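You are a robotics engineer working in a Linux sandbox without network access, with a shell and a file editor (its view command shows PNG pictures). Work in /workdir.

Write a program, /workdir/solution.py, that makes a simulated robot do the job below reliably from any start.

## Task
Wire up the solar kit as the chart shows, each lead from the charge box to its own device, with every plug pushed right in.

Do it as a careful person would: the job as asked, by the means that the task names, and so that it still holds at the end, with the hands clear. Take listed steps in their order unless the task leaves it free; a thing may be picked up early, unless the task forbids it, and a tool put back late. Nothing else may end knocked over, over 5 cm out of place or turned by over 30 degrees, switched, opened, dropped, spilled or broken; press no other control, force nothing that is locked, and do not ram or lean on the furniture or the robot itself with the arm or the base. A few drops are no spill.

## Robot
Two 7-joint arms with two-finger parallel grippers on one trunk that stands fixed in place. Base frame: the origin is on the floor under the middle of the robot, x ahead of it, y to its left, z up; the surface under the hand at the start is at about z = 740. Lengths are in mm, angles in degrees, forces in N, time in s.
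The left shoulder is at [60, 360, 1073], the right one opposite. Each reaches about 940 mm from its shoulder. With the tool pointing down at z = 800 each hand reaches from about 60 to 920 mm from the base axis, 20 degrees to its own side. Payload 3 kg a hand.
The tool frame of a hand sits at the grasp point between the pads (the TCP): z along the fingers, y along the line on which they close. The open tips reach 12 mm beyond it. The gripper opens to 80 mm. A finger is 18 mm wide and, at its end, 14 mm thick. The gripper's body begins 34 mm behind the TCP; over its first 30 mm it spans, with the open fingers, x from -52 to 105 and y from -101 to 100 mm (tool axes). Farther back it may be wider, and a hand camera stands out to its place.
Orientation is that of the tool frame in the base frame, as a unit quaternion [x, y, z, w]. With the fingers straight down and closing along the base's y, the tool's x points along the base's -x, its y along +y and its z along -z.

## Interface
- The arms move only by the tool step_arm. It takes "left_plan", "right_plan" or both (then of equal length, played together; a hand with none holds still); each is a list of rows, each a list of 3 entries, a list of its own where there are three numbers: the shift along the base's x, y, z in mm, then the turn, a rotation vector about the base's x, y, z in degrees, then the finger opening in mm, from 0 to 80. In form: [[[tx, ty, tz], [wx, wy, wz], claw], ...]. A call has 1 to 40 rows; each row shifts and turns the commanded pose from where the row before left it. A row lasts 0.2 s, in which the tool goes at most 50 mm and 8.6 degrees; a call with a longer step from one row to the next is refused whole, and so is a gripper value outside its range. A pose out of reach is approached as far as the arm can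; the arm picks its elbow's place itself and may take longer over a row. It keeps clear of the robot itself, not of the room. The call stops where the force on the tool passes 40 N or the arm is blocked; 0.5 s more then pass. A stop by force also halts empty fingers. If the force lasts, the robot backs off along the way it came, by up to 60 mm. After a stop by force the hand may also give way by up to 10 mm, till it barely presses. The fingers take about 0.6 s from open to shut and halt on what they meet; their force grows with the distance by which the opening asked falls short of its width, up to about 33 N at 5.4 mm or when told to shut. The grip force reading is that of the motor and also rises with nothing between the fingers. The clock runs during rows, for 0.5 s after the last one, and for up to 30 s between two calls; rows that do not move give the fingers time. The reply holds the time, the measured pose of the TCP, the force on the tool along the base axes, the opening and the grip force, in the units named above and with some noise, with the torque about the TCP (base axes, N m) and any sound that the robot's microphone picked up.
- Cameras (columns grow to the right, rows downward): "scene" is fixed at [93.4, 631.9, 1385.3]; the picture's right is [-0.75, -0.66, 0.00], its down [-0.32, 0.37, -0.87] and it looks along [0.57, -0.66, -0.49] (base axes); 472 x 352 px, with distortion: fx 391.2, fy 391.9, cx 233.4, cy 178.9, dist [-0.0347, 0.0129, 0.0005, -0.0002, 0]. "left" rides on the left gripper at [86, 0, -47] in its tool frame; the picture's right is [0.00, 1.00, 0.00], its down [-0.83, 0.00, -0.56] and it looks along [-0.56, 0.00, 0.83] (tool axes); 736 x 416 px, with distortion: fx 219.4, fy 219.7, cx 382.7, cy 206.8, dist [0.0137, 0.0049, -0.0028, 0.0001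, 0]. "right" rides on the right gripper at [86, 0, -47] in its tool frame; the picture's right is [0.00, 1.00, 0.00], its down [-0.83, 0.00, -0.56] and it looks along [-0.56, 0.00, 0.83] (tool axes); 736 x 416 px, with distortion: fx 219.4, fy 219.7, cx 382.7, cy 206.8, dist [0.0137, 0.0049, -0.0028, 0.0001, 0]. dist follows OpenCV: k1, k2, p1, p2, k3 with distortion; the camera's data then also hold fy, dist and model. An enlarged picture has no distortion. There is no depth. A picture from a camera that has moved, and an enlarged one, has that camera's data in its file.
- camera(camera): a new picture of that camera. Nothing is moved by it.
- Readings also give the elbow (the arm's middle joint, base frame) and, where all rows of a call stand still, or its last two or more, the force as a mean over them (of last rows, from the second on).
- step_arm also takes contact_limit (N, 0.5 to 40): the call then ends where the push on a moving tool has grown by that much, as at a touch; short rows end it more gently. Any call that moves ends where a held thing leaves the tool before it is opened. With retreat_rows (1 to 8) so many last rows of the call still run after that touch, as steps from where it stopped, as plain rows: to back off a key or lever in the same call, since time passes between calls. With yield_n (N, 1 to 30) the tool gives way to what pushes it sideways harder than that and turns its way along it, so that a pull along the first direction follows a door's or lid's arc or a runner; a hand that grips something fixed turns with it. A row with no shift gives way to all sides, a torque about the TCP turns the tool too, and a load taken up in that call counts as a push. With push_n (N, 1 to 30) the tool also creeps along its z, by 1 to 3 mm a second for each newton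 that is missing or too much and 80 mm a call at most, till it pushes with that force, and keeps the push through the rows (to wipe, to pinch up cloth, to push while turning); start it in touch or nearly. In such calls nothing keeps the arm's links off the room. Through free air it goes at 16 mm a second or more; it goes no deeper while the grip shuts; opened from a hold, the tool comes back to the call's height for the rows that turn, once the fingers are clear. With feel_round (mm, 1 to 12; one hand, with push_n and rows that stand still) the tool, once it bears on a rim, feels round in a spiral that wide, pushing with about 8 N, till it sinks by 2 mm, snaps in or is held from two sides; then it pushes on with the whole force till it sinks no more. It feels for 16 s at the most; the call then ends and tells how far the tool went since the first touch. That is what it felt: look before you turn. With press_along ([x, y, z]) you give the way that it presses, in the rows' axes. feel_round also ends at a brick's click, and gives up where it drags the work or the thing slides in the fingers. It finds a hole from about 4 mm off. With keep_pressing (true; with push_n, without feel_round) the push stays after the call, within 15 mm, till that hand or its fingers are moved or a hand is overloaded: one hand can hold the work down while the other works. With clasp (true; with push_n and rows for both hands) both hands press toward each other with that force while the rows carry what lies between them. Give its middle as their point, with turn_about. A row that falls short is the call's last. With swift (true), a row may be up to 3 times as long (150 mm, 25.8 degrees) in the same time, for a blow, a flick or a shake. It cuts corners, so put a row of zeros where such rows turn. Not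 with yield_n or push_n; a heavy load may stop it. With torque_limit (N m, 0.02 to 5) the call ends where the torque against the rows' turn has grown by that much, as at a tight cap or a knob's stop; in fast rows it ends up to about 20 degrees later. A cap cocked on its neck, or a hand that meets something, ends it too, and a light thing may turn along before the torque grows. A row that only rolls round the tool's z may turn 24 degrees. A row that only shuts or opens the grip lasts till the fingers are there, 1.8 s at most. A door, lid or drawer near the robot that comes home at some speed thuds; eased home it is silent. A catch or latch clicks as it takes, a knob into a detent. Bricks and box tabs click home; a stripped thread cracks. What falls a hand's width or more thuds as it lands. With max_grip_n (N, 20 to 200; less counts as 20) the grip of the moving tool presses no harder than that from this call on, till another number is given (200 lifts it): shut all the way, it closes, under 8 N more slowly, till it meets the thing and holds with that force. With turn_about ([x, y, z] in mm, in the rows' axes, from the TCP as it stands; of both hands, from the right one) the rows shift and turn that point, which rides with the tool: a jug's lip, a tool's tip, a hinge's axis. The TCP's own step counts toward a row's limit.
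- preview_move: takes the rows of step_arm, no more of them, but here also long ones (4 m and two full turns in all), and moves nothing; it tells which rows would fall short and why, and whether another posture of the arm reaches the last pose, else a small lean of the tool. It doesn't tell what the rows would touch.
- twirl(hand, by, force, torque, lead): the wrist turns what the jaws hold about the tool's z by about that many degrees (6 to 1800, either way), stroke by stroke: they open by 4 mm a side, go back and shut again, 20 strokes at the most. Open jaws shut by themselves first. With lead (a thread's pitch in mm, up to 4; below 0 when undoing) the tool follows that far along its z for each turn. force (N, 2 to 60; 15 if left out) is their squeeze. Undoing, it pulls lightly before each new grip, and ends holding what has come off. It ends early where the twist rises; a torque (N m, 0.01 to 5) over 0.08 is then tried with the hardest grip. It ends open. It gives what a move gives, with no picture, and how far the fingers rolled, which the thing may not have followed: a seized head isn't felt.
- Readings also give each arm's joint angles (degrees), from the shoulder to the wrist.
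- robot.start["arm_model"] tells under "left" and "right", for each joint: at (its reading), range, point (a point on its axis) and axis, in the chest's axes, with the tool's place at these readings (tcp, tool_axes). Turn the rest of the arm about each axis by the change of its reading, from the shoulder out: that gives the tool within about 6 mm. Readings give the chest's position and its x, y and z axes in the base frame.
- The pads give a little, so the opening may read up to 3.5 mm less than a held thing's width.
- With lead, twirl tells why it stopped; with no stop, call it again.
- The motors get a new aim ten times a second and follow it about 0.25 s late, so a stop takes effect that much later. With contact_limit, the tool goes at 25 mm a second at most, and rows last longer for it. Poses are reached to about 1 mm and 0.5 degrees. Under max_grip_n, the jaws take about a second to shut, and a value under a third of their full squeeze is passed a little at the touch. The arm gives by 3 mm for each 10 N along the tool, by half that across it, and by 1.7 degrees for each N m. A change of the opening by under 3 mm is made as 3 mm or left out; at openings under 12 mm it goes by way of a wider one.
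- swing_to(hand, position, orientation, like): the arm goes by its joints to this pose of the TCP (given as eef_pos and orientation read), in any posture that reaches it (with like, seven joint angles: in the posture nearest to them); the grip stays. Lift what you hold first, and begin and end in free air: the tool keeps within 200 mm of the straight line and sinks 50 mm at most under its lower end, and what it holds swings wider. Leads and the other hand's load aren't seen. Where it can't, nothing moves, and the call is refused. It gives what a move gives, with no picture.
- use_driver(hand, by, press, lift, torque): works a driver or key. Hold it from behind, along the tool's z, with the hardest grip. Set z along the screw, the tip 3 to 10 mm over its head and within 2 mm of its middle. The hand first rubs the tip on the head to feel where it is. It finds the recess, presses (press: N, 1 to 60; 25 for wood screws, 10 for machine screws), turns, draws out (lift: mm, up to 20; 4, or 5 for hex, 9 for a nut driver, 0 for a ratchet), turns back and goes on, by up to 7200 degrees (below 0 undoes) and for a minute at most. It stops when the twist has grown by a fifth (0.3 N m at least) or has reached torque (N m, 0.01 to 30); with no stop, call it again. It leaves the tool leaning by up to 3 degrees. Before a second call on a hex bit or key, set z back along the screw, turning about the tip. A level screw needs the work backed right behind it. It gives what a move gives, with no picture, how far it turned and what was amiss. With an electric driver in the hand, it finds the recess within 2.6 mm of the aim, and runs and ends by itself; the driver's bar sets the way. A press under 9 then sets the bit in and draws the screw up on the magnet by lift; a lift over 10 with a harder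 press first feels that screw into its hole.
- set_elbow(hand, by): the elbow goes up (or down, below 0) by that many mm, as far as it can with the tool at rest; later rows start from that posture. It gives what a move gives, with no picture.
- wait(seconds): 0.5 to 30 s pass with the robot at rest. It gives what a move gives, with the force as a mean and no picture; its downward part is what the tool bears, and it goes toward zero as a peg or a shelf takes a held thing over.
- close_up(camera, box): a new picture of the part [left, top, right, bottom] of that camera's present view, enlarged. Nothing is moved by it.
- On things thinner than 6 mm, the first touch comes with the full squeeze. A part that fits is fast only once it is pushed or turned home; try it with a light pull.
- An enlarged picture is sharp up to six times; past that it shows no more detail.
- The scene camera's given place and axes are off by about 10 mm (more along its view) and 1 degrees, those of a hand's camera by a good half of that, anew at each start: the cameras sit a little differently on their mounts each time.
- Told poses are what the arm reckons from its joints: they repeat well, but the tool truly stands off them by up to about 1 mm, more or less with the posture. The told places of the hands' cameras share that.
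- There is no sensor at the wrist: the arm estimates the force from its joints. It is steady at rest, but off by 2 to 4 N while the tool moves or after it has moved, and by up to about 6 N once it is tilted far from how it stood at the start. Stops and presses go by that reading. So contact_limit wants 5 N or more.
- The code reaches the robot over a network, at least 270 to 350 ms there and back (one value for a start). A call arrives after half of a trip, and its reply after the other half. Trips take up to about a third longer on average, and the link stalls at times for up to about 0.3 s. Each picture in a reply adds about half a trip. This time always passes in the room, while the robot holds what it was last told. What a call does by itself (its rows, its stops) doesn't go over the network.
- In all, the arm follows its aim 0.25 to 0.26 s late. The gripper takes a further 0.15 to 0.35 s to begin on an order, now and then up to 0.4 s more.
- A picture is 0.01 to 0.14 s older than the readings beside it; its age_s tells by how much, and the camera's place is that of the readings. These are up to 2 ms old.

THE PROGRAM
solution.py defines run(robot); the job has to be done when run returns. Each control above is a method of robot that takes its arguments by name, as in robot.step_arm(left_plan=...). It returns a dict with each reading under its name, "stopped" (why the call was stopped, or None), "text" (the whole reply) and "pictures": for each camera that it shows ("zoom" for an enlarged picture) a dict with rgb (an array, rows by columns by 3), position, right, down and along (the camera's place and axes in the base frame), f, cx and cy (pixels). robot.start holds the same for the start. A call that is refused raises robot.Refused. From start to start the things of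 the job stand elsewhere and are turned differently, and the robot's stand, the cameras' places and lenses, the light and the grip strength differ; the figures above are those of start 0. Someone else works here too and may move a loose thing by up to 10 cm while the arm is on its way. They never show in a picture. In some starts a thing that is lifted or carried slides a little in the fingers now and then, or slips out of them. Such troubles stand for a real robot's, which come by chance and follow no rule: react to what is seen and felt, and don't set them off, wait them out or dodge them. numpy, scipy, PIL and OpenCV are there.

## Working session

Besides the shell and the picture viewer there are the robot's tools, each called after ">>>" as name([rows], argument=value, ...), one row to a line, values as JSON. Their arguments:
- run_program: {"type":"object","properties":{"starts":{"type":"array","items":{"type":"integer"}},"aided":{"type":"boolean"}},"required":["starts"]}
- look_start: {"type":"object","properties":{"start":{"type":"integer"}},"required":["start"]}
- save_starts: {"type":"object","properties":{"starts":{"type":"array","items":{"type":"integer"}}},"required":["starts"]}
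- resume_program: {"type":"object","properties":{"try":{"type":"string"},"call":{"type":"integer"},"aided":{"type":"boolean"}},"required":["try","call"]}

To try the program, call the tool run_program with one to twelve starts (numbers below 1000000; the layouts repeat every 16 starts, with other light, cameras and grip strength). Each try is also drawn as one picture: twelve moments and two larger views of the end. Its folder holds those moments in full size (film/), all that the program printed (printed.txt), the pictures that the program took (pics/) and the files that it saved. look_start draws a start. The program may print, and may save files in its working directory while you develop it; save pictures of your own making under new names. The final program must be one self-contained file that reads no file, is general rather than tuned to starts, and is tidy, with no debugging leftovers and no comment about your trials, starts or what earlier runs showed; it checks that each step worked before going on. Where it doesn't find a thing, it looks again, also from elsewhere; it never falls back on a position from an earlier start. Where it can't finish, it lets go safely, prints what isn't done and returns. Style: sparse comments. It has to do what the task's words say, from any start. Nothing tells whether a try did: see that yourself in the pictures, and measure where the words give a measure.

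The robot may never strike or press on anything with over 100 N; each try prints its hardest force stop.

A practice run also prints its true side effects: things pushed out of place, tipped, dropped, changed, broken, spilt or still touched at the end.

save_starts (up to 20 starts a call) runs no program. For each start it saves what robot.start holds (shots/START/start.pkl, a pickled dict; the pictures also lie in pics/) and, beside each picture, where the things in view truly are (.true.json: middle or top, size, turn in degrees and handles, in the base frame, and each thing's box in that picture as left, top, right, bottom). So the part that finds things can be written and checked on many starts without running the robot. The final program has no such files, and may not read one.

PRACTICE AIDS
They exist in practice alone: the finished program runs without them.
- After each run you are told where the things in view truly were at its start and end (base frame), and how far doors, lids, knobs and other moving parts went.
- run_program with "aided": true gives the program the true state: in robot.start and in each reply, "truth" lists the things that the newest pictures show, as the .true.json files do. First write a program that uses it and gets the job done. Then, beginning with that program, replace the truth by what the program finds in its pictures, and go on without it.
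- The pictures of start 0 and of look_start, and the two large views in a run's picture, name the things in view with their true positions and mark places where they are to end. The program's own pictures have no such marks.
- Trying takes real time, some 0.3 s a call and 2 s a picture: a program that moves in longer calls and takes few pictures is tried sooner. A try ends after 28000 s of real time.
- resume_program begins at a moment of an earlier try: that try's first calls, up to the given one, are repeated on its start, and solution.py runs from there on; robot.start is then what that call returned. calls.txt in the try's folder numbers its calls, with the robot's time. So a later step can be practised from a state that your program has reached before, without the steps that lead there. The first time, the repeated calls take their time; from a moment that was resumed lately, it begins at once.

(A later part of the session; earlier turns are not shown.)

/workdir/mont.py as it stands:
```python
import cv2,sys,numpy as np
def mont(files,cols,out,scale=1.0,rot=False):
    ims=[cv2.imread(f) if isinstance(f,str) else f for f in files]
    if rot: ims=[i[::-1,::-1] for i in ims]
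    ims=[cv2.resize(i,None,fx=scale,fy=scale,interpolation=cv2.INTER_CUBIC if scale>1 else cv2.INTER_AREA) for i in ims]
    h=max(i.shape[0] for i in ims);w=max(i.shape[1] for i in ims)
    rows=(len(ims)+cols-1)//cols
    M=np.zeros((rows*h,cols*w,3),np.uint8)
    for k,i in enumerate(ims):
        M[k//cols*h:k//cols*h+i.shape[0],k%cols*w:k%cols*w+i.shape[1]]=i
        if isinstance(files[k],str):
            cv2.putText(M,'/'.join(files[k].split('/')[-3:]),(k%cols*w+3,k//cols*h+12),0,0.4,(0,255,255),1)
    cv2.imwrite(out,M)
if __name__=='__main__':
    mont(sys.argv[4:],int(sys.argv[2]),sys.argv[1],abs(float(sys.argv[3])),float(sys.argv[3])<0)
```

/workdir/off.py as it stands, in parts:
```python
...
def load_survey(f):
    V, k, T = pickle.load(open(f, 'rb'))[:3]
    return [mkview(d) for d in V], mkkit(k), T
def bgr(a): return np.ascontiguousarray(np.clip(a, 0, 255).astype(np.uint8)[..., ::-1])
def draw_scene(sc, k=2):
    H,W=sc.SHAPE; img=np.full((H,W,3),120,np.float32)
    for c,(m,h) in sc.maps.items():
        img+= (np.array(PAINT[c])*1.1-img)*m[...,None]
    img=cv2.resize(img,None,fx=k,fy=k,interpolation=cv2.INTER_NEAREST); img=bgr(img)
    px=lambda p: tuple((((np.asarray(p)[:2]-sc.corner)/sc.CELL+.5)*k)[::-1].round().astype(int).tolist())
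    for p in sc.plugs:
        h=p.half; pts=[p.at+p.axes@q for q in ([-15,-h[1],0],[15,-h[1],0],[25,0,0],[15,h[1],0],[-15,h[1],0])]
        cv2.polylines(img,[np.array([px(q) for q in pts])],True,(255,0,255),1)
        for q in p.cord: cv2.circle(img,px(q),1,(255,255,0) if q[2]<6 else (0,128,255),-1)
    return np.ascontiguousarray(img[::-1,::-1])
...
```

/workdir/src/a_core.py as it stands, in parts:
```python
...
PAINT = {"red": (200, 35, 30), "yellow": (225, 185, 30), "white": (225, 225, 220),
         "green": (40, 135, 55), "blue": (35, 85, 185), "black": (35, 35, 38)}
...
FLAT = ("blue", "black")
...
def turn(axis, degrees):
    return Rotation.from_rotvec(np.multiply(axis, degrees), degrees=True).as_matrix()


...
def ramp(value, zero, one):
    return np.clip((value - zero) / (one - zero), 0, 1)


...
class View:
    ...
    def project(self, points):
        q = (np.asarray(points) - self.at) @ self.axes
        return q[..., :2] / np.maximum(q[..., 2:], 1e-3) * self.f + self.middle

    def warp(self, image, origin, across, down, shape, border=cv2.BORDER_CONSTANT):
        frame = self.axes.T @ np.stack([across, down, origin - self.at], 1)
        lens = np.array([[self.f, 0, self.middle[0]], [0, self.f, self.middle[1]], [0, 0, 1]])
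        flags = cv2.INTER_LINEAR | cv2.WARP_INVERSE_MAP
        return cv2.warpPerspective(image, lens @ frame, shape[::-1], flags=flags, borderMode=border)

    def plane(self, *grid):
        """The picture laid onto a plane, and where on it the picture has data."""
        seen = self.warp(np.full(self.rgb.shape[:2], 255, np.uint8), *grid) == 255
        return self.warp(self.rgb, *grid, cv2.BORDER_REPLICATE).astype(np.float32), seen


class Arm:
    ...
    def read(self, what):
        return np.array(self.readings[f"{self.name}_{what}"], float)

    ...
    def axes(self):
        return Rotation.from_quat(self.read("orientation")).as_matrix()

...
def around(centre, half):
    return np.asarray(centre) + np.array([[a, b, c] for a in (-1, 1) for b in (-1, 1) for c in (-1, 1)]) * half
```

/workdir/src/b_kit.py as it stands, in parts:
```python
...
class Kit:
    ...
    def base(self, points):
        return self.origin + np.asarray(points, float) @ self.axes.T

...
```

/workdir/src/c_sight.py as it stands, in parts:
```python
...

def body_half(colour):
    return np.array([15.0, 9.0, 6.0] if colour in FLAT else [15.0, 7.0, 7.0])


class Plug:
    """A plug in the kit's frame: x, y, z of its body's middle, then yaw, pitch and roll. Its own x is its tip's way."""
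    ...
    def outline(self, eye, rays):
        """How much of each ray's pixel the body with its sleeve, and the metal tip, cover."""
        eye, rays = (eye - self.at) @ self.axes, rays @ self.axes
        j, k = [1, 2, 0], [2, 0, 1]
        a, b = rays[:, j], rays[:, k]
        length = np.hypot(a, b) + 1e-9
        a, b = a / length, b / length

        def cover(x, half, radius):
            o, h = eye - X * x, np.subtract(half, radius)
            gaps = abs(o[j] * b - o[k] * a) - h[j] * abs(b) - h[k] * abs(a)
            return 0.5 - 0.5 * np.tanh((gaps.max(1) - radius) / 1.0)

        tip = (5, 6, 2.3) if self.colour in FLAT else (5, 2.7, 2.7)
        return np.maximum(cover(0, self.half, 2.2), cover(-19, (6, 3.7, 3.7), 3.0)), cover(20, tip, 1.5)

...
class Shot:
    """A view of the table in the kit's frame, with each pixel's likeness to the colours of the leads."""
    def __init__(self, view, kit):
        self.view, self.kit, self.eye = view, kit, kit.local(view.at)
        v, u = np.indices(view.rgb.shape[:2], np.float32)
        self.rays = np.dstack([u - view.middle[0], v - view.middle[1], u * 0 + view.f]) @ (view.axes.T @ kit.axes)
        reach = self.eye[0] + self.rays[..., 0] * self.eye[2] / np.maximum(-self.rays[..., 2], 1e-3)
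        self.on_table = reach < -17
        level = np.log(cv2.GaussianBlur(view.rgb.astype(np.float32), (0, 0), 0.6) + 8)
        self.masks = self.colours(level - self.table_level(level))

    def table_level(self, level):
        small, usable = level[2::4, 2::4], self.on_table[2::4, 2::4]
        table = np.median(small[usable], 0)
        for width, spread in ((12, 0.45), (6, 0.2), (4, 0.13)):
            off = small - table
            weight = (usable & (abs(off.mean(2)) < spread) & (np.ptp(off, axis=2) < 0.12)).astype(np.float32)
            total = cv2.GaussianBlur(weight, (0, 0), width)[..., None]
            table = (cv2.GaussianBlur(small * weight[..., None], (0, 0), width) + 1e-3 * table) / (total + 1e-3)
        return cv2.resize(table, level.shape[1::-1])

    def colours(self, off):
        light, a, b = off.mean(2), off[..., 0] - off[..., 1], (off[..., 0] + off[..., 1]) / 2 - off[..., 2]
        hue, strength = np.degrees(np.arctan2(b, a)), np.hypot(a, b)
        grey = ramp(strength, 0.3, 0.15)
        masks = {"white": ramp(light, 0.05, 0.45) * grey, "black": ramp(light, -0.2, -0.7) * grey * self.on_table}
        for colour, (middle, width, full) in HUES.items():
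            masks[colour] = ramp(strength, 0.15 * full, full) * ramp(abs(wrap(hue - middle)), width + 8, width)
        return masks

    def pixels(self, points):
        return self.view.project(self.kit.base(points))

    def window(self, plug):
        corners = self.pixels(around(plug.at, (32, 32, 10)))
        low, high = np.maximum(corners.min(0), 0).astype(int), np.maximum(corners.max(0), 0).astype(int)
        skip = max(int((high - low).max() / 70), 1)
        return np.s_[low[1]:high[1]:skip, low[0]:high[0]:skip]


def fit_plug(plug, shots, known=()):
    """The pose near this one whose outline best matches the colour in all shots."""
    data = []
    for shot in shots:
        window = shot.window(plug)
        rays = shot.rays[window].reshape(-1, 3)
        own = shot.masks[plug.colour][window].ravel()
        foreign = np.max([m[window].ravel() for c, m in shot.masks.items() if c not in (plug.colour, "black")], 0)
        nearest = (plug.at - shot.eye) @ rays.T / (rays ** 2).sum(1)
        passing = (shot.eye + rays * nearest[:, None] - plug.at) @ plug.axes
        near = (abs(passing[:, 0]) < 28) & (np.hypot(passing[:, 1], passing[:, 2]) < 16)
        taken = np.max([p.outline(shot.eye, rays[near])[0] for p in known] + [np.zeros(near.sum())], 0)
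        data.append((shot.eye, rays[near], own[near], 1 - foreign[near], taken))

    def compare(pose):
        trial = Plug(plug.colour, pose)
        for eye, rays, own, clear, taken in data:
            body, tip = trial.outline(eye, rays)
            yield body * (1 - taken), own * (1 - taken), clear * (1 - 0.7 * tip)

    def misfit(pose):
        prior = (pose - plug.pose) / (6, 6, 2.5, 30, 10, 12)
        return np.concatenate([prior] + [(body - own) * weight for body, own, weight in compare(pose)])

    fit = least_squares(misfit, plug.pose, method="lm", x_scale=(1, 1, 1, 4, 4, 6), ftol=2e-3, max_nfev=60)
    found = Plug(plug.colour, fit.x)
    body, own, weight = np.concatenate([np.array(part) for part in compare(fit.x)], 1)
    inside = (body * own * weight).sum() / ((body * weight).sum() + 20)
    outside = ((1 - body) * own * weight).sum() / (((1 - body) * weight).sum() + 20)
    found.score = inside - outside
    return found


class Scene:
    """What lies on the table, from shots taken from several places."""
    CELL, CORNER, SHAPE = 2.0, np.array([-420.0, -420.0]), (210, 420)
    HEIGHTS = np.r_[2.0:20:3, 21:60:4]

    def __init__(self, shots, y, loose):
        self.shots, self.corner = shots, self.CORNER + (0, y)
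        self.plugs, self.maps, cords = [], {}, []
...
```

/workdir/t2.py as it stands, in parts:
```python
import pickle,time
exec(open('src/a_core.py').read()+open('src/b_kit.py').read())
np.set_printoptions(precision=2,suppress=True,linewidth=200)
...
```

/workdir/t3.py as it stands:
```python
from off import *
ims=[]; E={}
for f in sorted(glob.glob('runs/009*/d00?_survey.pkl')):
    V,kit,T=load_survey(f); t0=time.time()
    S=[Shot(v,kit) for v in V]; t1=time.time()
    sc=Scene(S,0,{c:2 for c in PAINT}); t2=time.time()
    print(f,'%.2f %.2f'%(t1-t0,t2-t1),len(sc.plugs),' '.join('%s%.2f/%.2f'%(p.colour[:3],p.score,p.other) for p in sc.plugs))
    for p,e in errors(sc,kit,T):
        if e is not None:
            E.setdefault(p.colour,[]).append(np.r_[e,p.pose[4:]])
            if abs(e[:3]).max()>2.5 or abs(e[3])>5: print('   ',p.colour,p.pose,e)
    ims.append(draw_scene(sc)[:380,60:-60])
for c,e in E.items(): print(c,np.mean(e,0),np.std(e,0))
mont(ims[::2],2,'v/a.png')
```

```bash
cd /workdir
python3 - <<'EOF'
s=open('src/c_sight.py').read()
a=s.index('    def table_level'); b=s.index('    def colours')
s=s[:a]+'''    def table_level(self, level):
        """The bare table's colour at each pixel, shadows included."""
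        small, bare = level[2::4, 2::4], self.on_table[2::4, 2::4]
        table = np.median(small[bare], 0)
        for size, spread in ((15, 9.0), (9, 0.3)):
            off = small - table
            bare = bare & (np.ptp(off, axis=2) < 0.22) & (abs(off.mean(2)) < spread)
            nearest = ndimage.distance_transform_edt(~bare, return_distances=False, return_indices=True)
            table = cv2.medianBlur(((small[tuple(nearest)] - 2) * 70 + 0.5).astype(np.uint8), size) / 70 + 2
        return cv2.resize(cv2.blur(table.astype(np.float32), (3, 3)), level.shape[1::-1])

'''+s[b:]
s=s.replace('''    def window(self, plug):
        corners = self.pixels(around(plug.at, (32, 32, 10)))
        low, high = np.maximum(corners.min(0), 0).astype(int), np.maximum(corners.max(0), 0).astype(int)
        skip = max(int((high - low).max() / 70), 1)
        return np.s_[low[1]:high[1]:skip, low[0]:high[0]:skip]
''','''    def window(self, plug):
        corners = self.view.project(self.kit.base(around(plug.at, (32, 32, 10))))
        low, high = np.maximum(corners.min(0), 0).astype(int), np.maximum(corners.max(0), 0).astype(int)
        return np.s_[low[1]:high[1], low[0]:high[0]]

    def without(self, plugs, colour):
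        mask = self.masks[colour].copy()
        for plug in plugs:
            window = self.window(plug)
            covered = np.max(plug.outline(self.eye, self.rays[window].reshape(-1, 3)), 0)
            mask[window] *= covered.reshape(mask[window].shape) < 0.02
        return mask
''').replace('''    def pixels(self, points):
        return self.view.project(self.kit.base(points))

''','')
a=s.index('def fit_plug')
s=s[:a]+'''def fit_plug(plug, shots, known=()):
    """The pose near this one whose outline best matches the colour in all shots."""
    data = []
    for shot in shots:
        window = shot.window(plug)
        rays = shot.rays[window].reshape(-1, 3)
        nearest = (plug.at - shot.eye) @ rays.T / (rays ** 2).sum(1)
        passing = (shot.eye + rays * nearest[:, None] - plug.at) @ plug.axes
        near = np.flatnonzero((abs(passing[:, 0]) < 28) & (np.hypot(passing[:, 1], passing[:, 2]) < 16))
        near = np.random.default_rng(0).permutation(near)[:900]
        masks = {colour: mask[window].ravel()[near] for colour, mask in shot.masks.items()}
        own = masks.pop(plug.colour)
        foreign = np.max([ramp(m, 0.6, 0.9) if colour == "black" else m for colour, m in masks.items()], 0)
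        free = 1 - np.max([p.outline(shot.eye, rays[near])[0] for p in known] + [0 * own], 0)
        data.append((shot.eye, rays[near], own * free, 1 - foreign, free))

    def compare(trial):
        parts = []
        for eye, rays, own, clear, free in data:
            body, tip = trial.outline(eye, rays)
            parts.append([body * free, own, clear * (1 - 0.7 * tip)])
        return np.hstack(parts)

    def misfit(pose):
        trial = Plug(plug.colour, pose)
        body, own, weight = compare(trial)
        sunk = max(abs(trial.axes[2]) @ (trial.half - 2.2) + 2.2 - pose[2], 0)
        return np.r_[(pose - plug.pose) / (6, 6, 3, 30, 5, 5), 5 * sunk, (body - own) * weight]

    fit = least_squares(misfit, plug.pose, method="lm", x_scale=(1, 1, 1, 4, 4, 6), ftol=2e-3, max_nfev=70)
    found = Plug(plug.colour, fit.x)
    body, own, weight = compare(found)
    inside, outside = body * weight, (1 - body) * weight
    found.score = inside @ own / (inside.sum() + 20) - outside @ own / (outside.sum() + 20)
    return found


class Scene:
    """The loose plugs and the cords on the table, from shots taken from several places."""
    CELL, SHAPE = 2.0, (210, 400)
    LOW, HIGH = np.arange(2.0, 18, 3), np.arange(21.0, 58, 4)

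    def __init__(self, shots, y, loose):
        self.shots, self.corner = shots, np.array([-430.0, y - 400.0])
        self.plugs, self.cords = [], {}
        for colour in PAINT:
            hull = self.hull([shot.masks[colour] for shot in shots], self.LOW)
            plugs = self.find_plugs(colour, hull, loose[colour])
            likeness, height = self.cord_map(colour, plugs)
            for plug in plugs:
                plug.cord = self.follow_cord(plug, likeness, height)[0]
            self.plugs += plugs
            self.cords[colour] = self.ridge(likeness, height, 0.55 if colour == "black" else 0.35)

    def grid(self, kit, z):
        return kit.base([*self.corner, z]), kit.axes[:, 1] * self.CELL, kit.axes[:, 0] * self.CELL

    def hull(self, masks, heights):
        """How far all shots agree on the colour, for each place at each height."""
        return np.min([[shot.view.warp(mask, *self.grid(shot.kit, z), self.SHAPE) for z in heights]
                       for shot, mask in zip(self.shots, masks)], 0)

    def find_plugs(self, colour, hull, count):
        yaws = np.arange(0, 180, 15.0)
        u, v = np.mgrid[-21:22:3, -12:13:3].reshape(2, -1)
        width = body_half(colour)[1]
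        solid = (abs(u) < 15) & (abs(v) < width)
        empty = (abs(u) > 15) & (abs(v) > 4) | (abs(v) > width)
        weights = solid / solid.sum() - 0.7 * empty / empty.sum()
        offsets = np.stack([turn(Z, yaw)[:2, :2] @ [u, v] for yaw in yaws], 1) / self.CELL
        guesses = []
        for z, layer in zip(self.LOW[2::2], hull[2::2]):
            thick = cv2.blur(layer, (5, 5))
            for cell in np.argwhere(thick > 0.45)[:1000 * count]:
                scores = ndimage.map_coordinates(layer, offsets + cell[:, None, None], order=1) @ weights
                guesses.append((scores.max() - z / 100, [*(self.corner + cell * self.CELL), z, yaws[scores.argmax()], 0, 0]))
        plugs, tried = [], []
        for _, pose in sorted(guesses, reverse=True):
            if len(plugs) == count or len(tried) > count + 1:
                break
            if not any((abs((pose[:3] - p.at) @ p.axes)[:2] < (20, 11)).all() for p in tried):
                tried.append(self.either_way(Plug(colour, pose), plugs, hull[:3].max(0)))
                if tried[-1].score > 0.35:
                    plugs.append(tried[-1])
        return plugs

    def either_way(self, guess, known, likeness):
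        """Fits the plug both ways round and keeps the way that has its cord behind it."""
        ahead = fit_plug(guess, self.shots, known)
        back = fit_plug(Plug(guess.colour, [*ahead.at, ahead.yaw + 180, 0, 0]), self.shots, known)
        merits = [plug.score + 0.2 * self.follow_cord(plug, likeness, likeness, 10)[1] for plug in (ahead, back)]
        ahead.other = back.other = abs(merits[0] - merits[1])  #DBG
        return ahead if merits[0] > merits[1] else back

    def cord_map(self, colour, plugs):
        """Seen from above: how like this cord each place is, and at what height."""
        masks = [shot.without(plugs, colour) for shot in self.shots]
        low = self.hull(masks, self.LOW)
        lying = cv2.dilate(low[0], np.ones((3, 3)))
        for shot, mask in zip(self.shots, masks):
            onto_picture = shot.view.homography(*self.grid(shot.kit, self.LOW[0]))
            mask *= cv2.warpPerspective(lying, onto_picture, mask.shape[::-1]) < 0.35
        hull = np.vstack([low, self.hull(masks, self.HIGH)])
        level = np.argmax([cv2.GaussianBlur(layer ** 2, (0, 0), 1.5) for layer in hull], 0)
        return np.take_along_axis(hull, level[None], 0)[0], np.r_[self.LOW, self.HIGH][level]

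    def ridge(self, likeness, height, least):
        found = (likeness > least) & (likeness > 0.8 * cv2.dilate(likeness, np.ones((3, 3))))
        found &= likeness - cv2.morphologyEx(likeness, cv2.MORPH_OPEN, np.ones((7, 7))) > 0.3
        points = np.c_[self.corner + np.argwhere(found) * self.CELL, height[found]]
        return points[(points[:, 0] < -18) & (points[:, 0] < -0.6 * points[:, 2])]

    def follow_cord(self, plug, likeness, height, steps=50):
        """Points 5 mm apart along the cord from the plug's sleeve on, and how plain it was to see."""
        point, yaw, path, total = (plug.at - plug.axes[:, 0] * 25)[:2], plug.yaw + 180, [], 0.0
        bends = np.arange(-36, 37, 4.0)
        while len(path) < steps:
            ways = np.stack([np.cos(np.radians(yaw + bends)), np.sin(np.radians(yaw + bends))])
            cells = ((point - self.corner)[:, None, None] + ways[..., None] * np.arange(3, 22, 2.0)) / self.CELL
            scores = ndimage.map_coordinates(likeness, cells, order=1).mean(1) - abs(bends) / 400
            best = scores.argmax()
            if scores[best] < 0.12 and len(path) > 3:
                break
            point, yaw, total = point + ways[:, best] * 5, yaw + bends[best], total + scores[best]
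            path.append([*point, np.median(ndimage.map_coordinates(height, cells[:, best, :3], order=0))])
        return np.array(path), total / steps


'''
open('src/c_sight.py','w').write(s)
s=open('src/a_core.py').read()
a=s.index('    def warp(self'); b=s.index('    def plane(self')
s=s[:a]+'''    def homography(self, origin, across, down):
        lens = np.array([[self.f, 0, self.middle[0]], [0, self.f, self.middle[1]], [0, 0, 1]])
        return lens @ self.axes.T @ np.stack([across, down, origin - self.at], 1)

    def warp(self, image, origin, across, down, shape, border=cv2.BORDER_CONSTANT):
        return cv2.warpPerspective(image, self.homography(origin, across, down), shape[::-1], borderMode=border,
                                   flags=cv2.INTER_LINEAR | cv2.WARP_INVERSE_MAP)

'''+s[b:]
open('src/a_core.py','w').write(s)
s=open('off.py').read()
s=s.replace('''    for c,(m,h) in sc.maps.items():
        img+= (np.array(PAINT[c])*1.1-img)*m[...,None]
''','''    for c,P in sc.cords.items():
        ij=((P[:,:2]-sc.corner)/sc.CELL).round().astype(int); img[ij[:,0],ij[:,1]]=PAINT[c]
''').replace("    for p in sc.plugs:\n        h=p.half","    for P in sc.cords.values():\n        for q in P[P[:,2]>6]: cv2.circle(img,px(q),0,(0,128,255) if q[2]<20 else (255,0,255),-1)\n    for p in sc.plugs:\n        h=p.half").replace("for q in p.cord: cv2.circle(img,px(q),1,","for q in p.cord[::2]: cv2.circle(img,px(q),1,")
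open('off.py','w').write(s)
EOF
sed -i "s#runs/009\*#runs/012*#" t3.py; python3 t3.py
```

```text
runs/012_start17/d002_survey.pkl 0.19 1.34 12 red0.75/0.23 red0.79/0.23 yel0.79/0.23 yel0.79/0.23 whi0.79/0.23 whi0.82/0.24 gre0.81/0.24 gre0.79/0.24 blu0.78/0.22 blu0.80/0.13 bla0.68/0.27 bla0.67/0.26
runs/012_start17/d005_survey.pkl 0.16 1.21 12 red0.78/0.22 red0.79/0.19 yel0.79/0.21 yel0.78/0.21 whi0.81/0.23 whi0.81/0.23 gre0.81/0.25 gre0.80/0.25 blu0.79/0.13 blu0.79/0.20 bla0.70/0.23 bla0.67/0.23
runs/012_start18/d002_survey.pkl 0.13 1.32 12 red0.82/0.26 red0.81/0.26 yel0.80/0.24 yel0.79/0.23 whi0.79/0.23 whi0.68/0.24 gre0.78/0.24 gre0.76/0.25 blu0.80/0.26 blu0.82/0.24 bla0.55/0.22 bla0.40/0.18
    black [-114.64  120.26    5.77  263.29   -0.07    0.11] [ 2.82 -0.37 -1.28 -0.94  0.  ]
runs/012_start18/d005_survey.pkl 0.14 1.22 12 red0.81/0.23 red0.82/0.26 yel0.78/0.21 yel0.80/0.21 whi0.79/0.22 whi0.83/0.23 gre0.78/0.22 gre0.78/0.21 blu0.77/0.21 blu0.80/0.18 bla0.59/0.25 bla0.58/0.21
    black [-163.25   99.07    5.8   278.53    0.      0.  ] [ 2.76  0.11 -1.46  1.27  0.  ]
runs/012_start24/d002_survey.pkl 0.11 1.31 12 red0.71/0.27 red0.80/0.23 yel0.76/0.20 yel0.78/0.23 whi0.82/0.24 whi0.83/0.23 gre0.83/0.24 gre0.80/0.25 blu0.78/0.21 blu0.81/0.22 bla0.51/0.11 bla0.43/0.17
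    black [-59.06   8.99   5.49 273.82   0.     0.  ] [ 2.17  2.52 -1.37  2.57  0.  ]
runs/012_start24/d005_survey.pkl 0.12 1.34 11 red0.70/0.21 red0.79/0.22 yel0.77/0.20 yel0.77/0.18 whi0.83/0.22 whi0.80/0.19 gre0.78/0.24 gre0.82/0.24 blu0.77/0.18 blu0.80/0.18 bla0.41/0.07
    black [-60.31   8.03   5.75 276.12  -0.03  -0.08] [ 3.16  0.18 -0.83  5.06  0.  ]
runs/012_start26/d002_survey.pkl 0.13 1.37 12 red0.80/0.23 red0.79/0.20 yel0.77/0.22 yel0.77/0.22 whi0.83/0.27 whi0.84/0.26 gre0.81/0.26 gre0.80/0.24 blu0.81/0.22 blu0.81/0.24 bla0.53/0.23 bla0.52/0.23
    black [-116.74   89.15    5.75  280.25   -0.09   -0.06] [ 2.75 -0.92 -1.14  0.24  0.  ]
runs/012_start26/d005_survey.pkl 0.12 1.22 12 red0.79/0.25 red0.81/0.21 yel0.79/0.23 yel0.78/0.22 whi0.82/0.25 whi0.84/0.25 gre0.81/0.24 gre0.81/0.25 blu0.81/0.23 blu0.80/0.22 bla0.62/0.23 bla0.54/0.24
runs/012_start31/d002_survey.pkl 0.13 1.67 12 red0.77/0.24 red0.79/0.21 yel0.81/0.20 yel0.80/0.20 whi0.79/0.18 whi0.77/0.09 gre0.79/0.25 gre0.77/0.26 blu0.81/0.21 blu0.79/0.23 bla0.36/0.07 bla0.45/0.01
    black [-55.7  -10.43   9.32 290.56  -0.03 -40.14] [-38.65  16.3    2.67  42.42   0.  ]
    black [-91.72  34.91   6.98 113.    -3.05  -2.68] [  69.71  -25.99    0.33 -135.15    0.  ]
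runs/012_start31/d005_survey.pkl 0.13 1.25 11 red0.77/0.24 red0.79/0.22 yel0.80/0.19 yel0.79/0.19 whi0.77/0.17 whi0.75/0.10 gre0.79/0.25 gre0.80/0.26 blu0.81/0.22 blu0.80/0.22 bla0.39/0.05
    black [-96.75 -43.86  13.14 134.42 -29.95   7.69] [   3.75    9.3     6.43 -113.66    0.  ]
runs/012_start39/d002_survey.pkl 0.12 1.26 12 red0.76/0.22 red0.79/0.19 yel0.76/0.19 yel0.75/0.22 whi0.83/0.20 whi0.77/0.15 gre0.79/0.25 gre0.76/0.24 blu0.79/0.19 blu0.81/0.22 bla0.56/0.22 bla0.38/0.03
    yellow [-208.08  -79.25    6.99   98.61    0.01    0.33] [-3.26  1.74 -1.31  0.58  0.  ]
    yellow [-241.63  -83.96    7.08   98.02    0.02    1.54] [-3.03  1.22 -1.23 -0.01  0.  ]
    black [-183.21   44.95    6.06  305.9    -0.04    1.5 ] [ 1.91 -2.99 -1.24 -0.13  0.  ]
    black [-156.25   59.54    6.92   50.29    4.54    0.18] [ -7.56  -4.55  -0.38 104.26   0.  ]
runs/012_start39/d005_survey.pkl 0.12 1.24 12 red0.80/0.27 red0.82/0.25 yel0.76/0.21 yel0.79/0.26 whi0.83/0.23 whi0.80/0.16 gre0.80/0.26 gre0.80/0.25 blu0.80/0.25 blu0.80/0.24 bla0.66/0.27 bla0.66/0.25
red [-0.22 -0.66 -0.64  0.5   0.17 -0.38  0.55] [0.49 0.65 0.53 0.77 0.55 0.93 1.66]
yellow [-1.    0.6  -0.61  0.09  0.   -0.41  0.27] [0.93 0.58 0.37 0.36 0.   0.73 1.19]
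white [-0.34  0.78 -0.19 -0.57  0.    0.56 -0.48] [0.74 0.45 0.59 0.67 0.   0.9  2.7 ]
green [-0.31 -0.39 -0.65  0.16  0.   -0.37  1.  ] [0.53 0.78 0.41 0.49 0.   0.6  3.01]
black [ 2.78 -0.52 -0.5  -3.63  0.   -1.31 -1.54] [16.96  6.97  1.75 44.54  0.    6.36  8.6 ]
```

View /workdir/v/a.png

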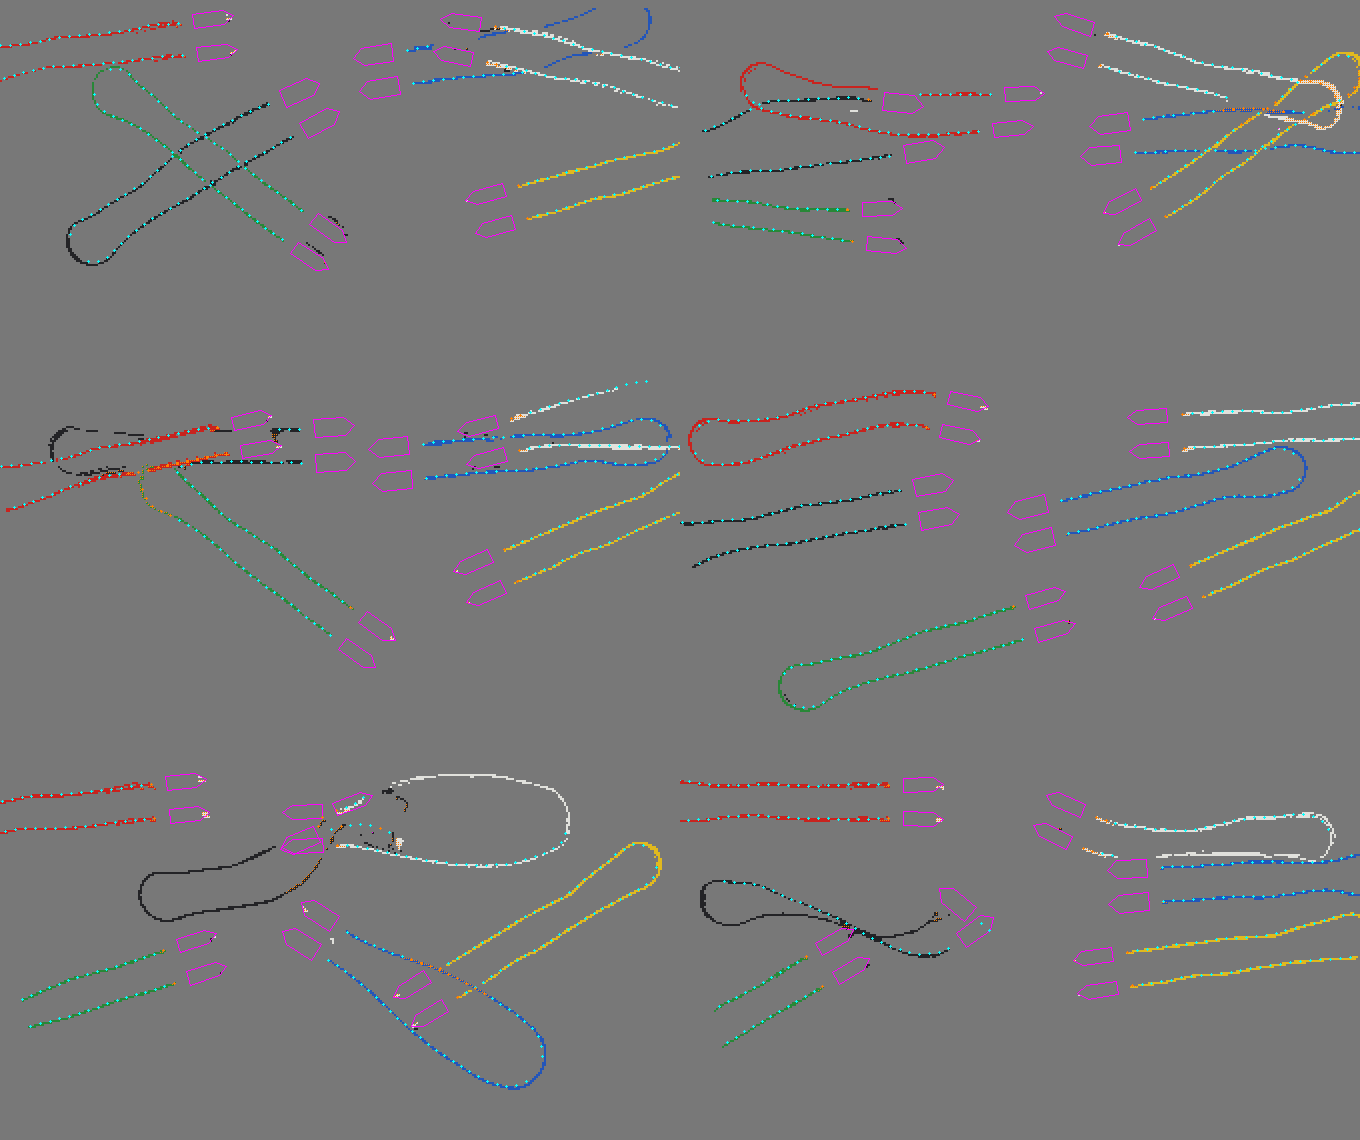

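```bash
cd /workdir && cat > t5.py <<'EOF'
from off import *
ims=[]
for f in sys.argv[1:]:
    V,kit,T=load_survey(f)
    t=[t for t in T if t['name']=='black plug']; m=np.mean([x['centre'] for x in t],0)
    for v in V:
        s=Shot(v,kit); p=tuple(v.project(m))
        ims.append(bgr(cv2.getRectSubPix(v.rgb,(100,80),p)[::-1,::-1]*1.5))
        ims.append(bgr(np.dstack([cv2.getRectSubPix(s.masks['black'].astype(np.float32),(100,80),p)[::-1,::-1]*255]*3)))
mont(ims,6,'v/a.png',2.5)
EOF
python3 t5.py runs/012_start24/d00[25]_survey.pkl runs/012_start31/d00[25]_survey.pkl runs/012_start39/d002_survey.pkl
```

```text
(no output)
```

View /workdir/v/a.png

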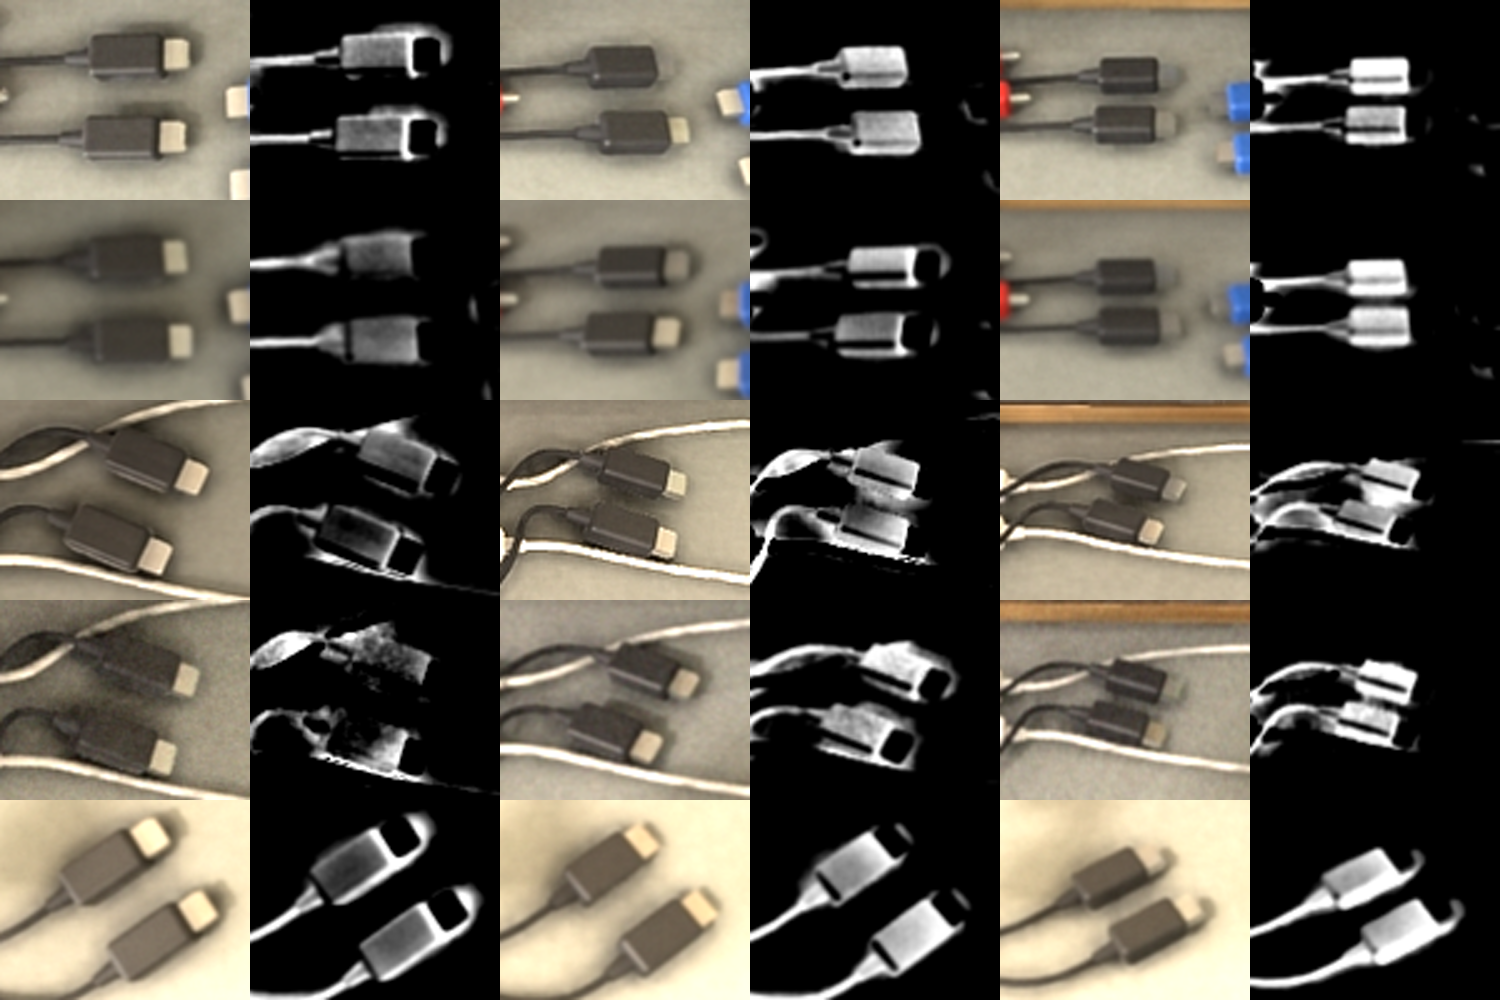

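```bash
cd /workdir && python3 - <<'EOF'
s=open('src/c_sight.py').read()
s=s.replace('''        self.masks = self.colours(level - self.table_level(level))''','''        table = self.table_level(level)
        unshaded = cv2.blur(cv2.morphologyEx(table, cv2.MORPH_CLOSE, np.ones((21, 21))), (5, 5))
        self.masks = self.colours(*(level - cv2.resize(t, level.shape[1::-1]) for t in (table, unshaded)))''')
s=s.replace('''        return cv2.resize(cv2.blur(table.astype(np.float32), (3, 3)), level.shape[1::-1])''','''        return cv2.blur(table.astype(np.float32), (3, 3))''')
s=s.replace("def colours(self, off):","def colours(self, off, off_unshaded):")
s=s.replace('''        masks = {"white": ramp(light, 0.05, 0.45) * grey, "black": ramp(light, -0.2, -0.7) * grey * self.on_table}''','''        masks = {"white": ramp(light, 0.05, 0.45) * grey,
                 "black": ramp(off_unshaded.mean(2), -0.1, -0.65) * grey * self.on_table}''')
s=s.replace('''        return np.maximum(cover(0, self.half, 2.2), cover(-19, (6, 3.7, 3.7), 3.0)), cover(20, tip, 1.5)''','''        body, tip = np.maximum(cover(0, self.half, 2.2), cover(-19, (6, 3.7, 3.7), 3.0)), cover(20, tip, 1.5)
        return (body * (1 - tip), tip) if eye[0] > 15 else (body, tip * (1 - body))''')
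s=s.replace("ramp(m, 0.6, 0.9)","ramp(m, 0.75, 1.0)")
s=s.replace('''            parts.append([body * free, own, clear * (1 - 0.7 * tip)])''','''            parts.append([body * free, tip, own, clear])''')
s=s.replace('''        body, own, weight = compare(trial)''','''        body, tip, own, weight = compare(trial)
        expected = body + TIP_LIKENESS.get(plug.colour, 0) * tip + SHADOW_LIKENESS.get(plug.colour, 0) * (1 - body - tip)''').replace("(body - own) * weight]","(expected - own) * weight]")
s=s.replace('''    body, own, weight = compare(found)
    inside, outside = body * weight, (1 - body) * weight''','''    body, tip, own, weight = compare(found)
    inside, outside = body * weight, (1 - body + (8 if plug.colour in FLAT else 0) * tip) * weight''')
s=s.replace("def body_half","TIP_LIKENESS, SHADOW_LIKENESS = {\"white\": 0.4}, {\"black\": 0.5}\n\n\ndef body_half")
s=s.replace('0.55 if colour == "black"','0.7 if colour == "black"')
open('src/c_sight.py','w').write(s)
EOF
sed -i "s#sorted(glob.glob('runs/012\*/d00?_survey.pkl'))#sorted(glob.glob('runs/012*/d00?_survey.pkl'))+sorted(glob.glob('runs/009*/d00?_survey.pkl'))#; s#for p in sc.plugs))#for p in sc.plugs if p.score<.7 or p.other<.1))#; s#ims\[::2\]#ims[1:12:2]#" t3.py; python3 t3.py
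```

```text
runs/012_start17/d002_survey.pkl 0.21 1.92 12 bla0.69/0.28
runs/012_start17/d005_survey.pkl 0.22 1.81 12 bla0.68/0.27 bla0.68/0.28
runs/012_start18/d002_survey.pkl 0.17 1.65 12 whi0.67/0.26 bla0.67/0.32 bla0.62/0.50
runs/012_start18/d005_survey.pkl 0.17 1.58 12 bla0.68/0.30 bla0.64/0.51
runs/012_start24/d002_survey.pkl 0.17 1.82 12 red0.68/0.29 bla0.61/0.11 bla0.61/0.36
runs/012_start24/d005_survey.pkl 0.16 1.82 12 red0.68/0.26 bla0.58/0.11 bla0.62/0.25
    black [-61.58   9.43   5.93 276.52  -0.11  -0.27] [ 1.63 -0.94 -0.65  5.46  0.  ]
runs/012_start26/d002_survey.pkl 0.16 1.81 12 bla0.67/0.28 bla0.65/0.28
runs/012_start26/d005_survey.pkl 0.17 1.66 12 bla0.65/0.27 bla0.67/0.57
runs/012_start31/d002_survey.pkl 0.17 1.79 12 whi0.77/0.10 bla0.57/0.17 bla0.55/0.28
    black [-86.5  -41.23   6.18 245.25  -1.3   -0.04] [ 0.84  2.5  -0.47 -2.9   0.  ]
runs/012_start31/d005_survey.pkl 0.17 1.85 12 bla0.58/0.17 bla0.57/0.26
runs/012_start39/d002_survey.pkl 0.16 1.61 12 bla0.68/0.27 bla0.62/0.27
    yellow [-208.08  -79.06    6.97   98.43    0.02    0.15] [-3.08  1.71 -1.33  0.4   0.  ]
    yellow [-241.66  -83.76    7.     98.14   -0.01    0.97] [-2.83  1.24 -1.3   0.11  0.  ]
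runs/012_start39/d005_survey.pkl 0.15 1.46 12 bla0.68/0.27 bla0.68/0.29
runs/009_start18/d001_survey.pkl 0.16 1.49 12 bla0.68/0.31 bla0.62/0.39
runs/009_start18/d002_survey.pkl 0.18 1.52 12 bla0.68/0.34 bla0.66/0.33
runs/009_start22/d001_survey.pkl 0.18 1.43 12 bla0.65/0.43 bla0.69/0.58
runs/009_start22/d002_survey.pkl 0.17 1.47 12 bla0.64/0.31 bla0.66/0.51
runs/009_start24/d001_survey.pkl 0.14 1.46 12 bla0.62/0.29 bla0.63/0.10
runs/009_start24/d002_survey.pkl 0.15 1.51 12 bla0.62/0.05 bla0.63/0.26
runs/009_start28/d001_survey.pkl 0.15 1.37 12 bla0.69/0.46 bla0.70/0.39
runs/009_start28/d002_survey.pkl 0.14 1.43 12 bla0.68/0.45 bla0.69/0.31
runs/009_start31/d001_survey.pkl 0.14 1.57 12 bla0.58/0.13 bla0.53/0.26
runs/009_start31/d002_survey.pkl 0.16 1.68 12 bla0.57/0.18 bla0.56/0.30
runs/009_start39/d001_survey.pkl 0.14 1.34 12 bla0.68/0.26 bla0.66/0.29
    yellow [-208.03  -78.9     7.08   98.51    0.27   -0.35] [-2.86  1.59 -1.59  0.42  0.  ]
    yellow [-241.5   -83.68    7.07   98.19    0.01   -1.61] [-2.67  1.02 -1.6   0.1   0.  ]
runs/009_start39/d002_survey.pkl 0.14 1.28 12 bla0.66/0.26 bla0.68/0.27
red [ 0.   -0.71 -0.53  0.32  0.17 -0.21  1.16] [0.57 0.66 0.54 0.78 0.55 1.1  1.85]
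yellow [-0.58  0.43 -0.68  0.13  0.    0.53  0.15] [0.95 0.62 0.41 0.43 0.   0.8  0.82]
white [-0.3   0.73 -0.15 -0.66  0.    0.78 -1.39] [0.84 0.48 0.59 0.81 0.   0.99 2.91]
green [-0.07 -0.32 -0.71  0.18  0.   -0.13  1.24] [0.58 0.78 0.37 0.41 0.   0.34 2.68]
black [ 0.76 -0.4  -0.51  0.01  0.   -1.88 -0.14] [0.61 1.08 0.42 1.74 0.   1.32 0.45]
```

```bash
cd /workdir
ls runs/007_start0/ runs/007_start0/film | head -50; python3 mont.py v/a.png 3 0.65 $(ls runs/007_start0/d*side.jpg | head -6)
```

```text
runs/007_start0/:
calls.txt
d001_ov.jpg
d002_pre.jpg
d003_grip.jpg
d004_held.jpg
d005_near.jpg
d006_side.jpg
d007_side.jpg
d008_side.jpg
d009_ov.jpg
d010_pre.jpg
d011_grip.jpg
d012_held.jpg
d013_near.jpg
d014_side.jpg
d015_side.jpg
d016_side.jpg
d017_ov.jpg
d018_pre.jpg
d019_grip.jpg
d020_held.jpg
d021_near.jpg
d022_side.jpg
d023_side.jpg
d024_side.jpg
d025_ov.jpg
dbg.txt
film
film.png
pics
printed.txt
solution.py

runs/007_start0/film:
00_0s.png
01_17s.png
02_29s.png
03_46s.png
04_63s.png
05_81s.png
06_92s.png
07_112s.png
08_127s.png
09_149s.png
10_168s.png
11_201s.png
```

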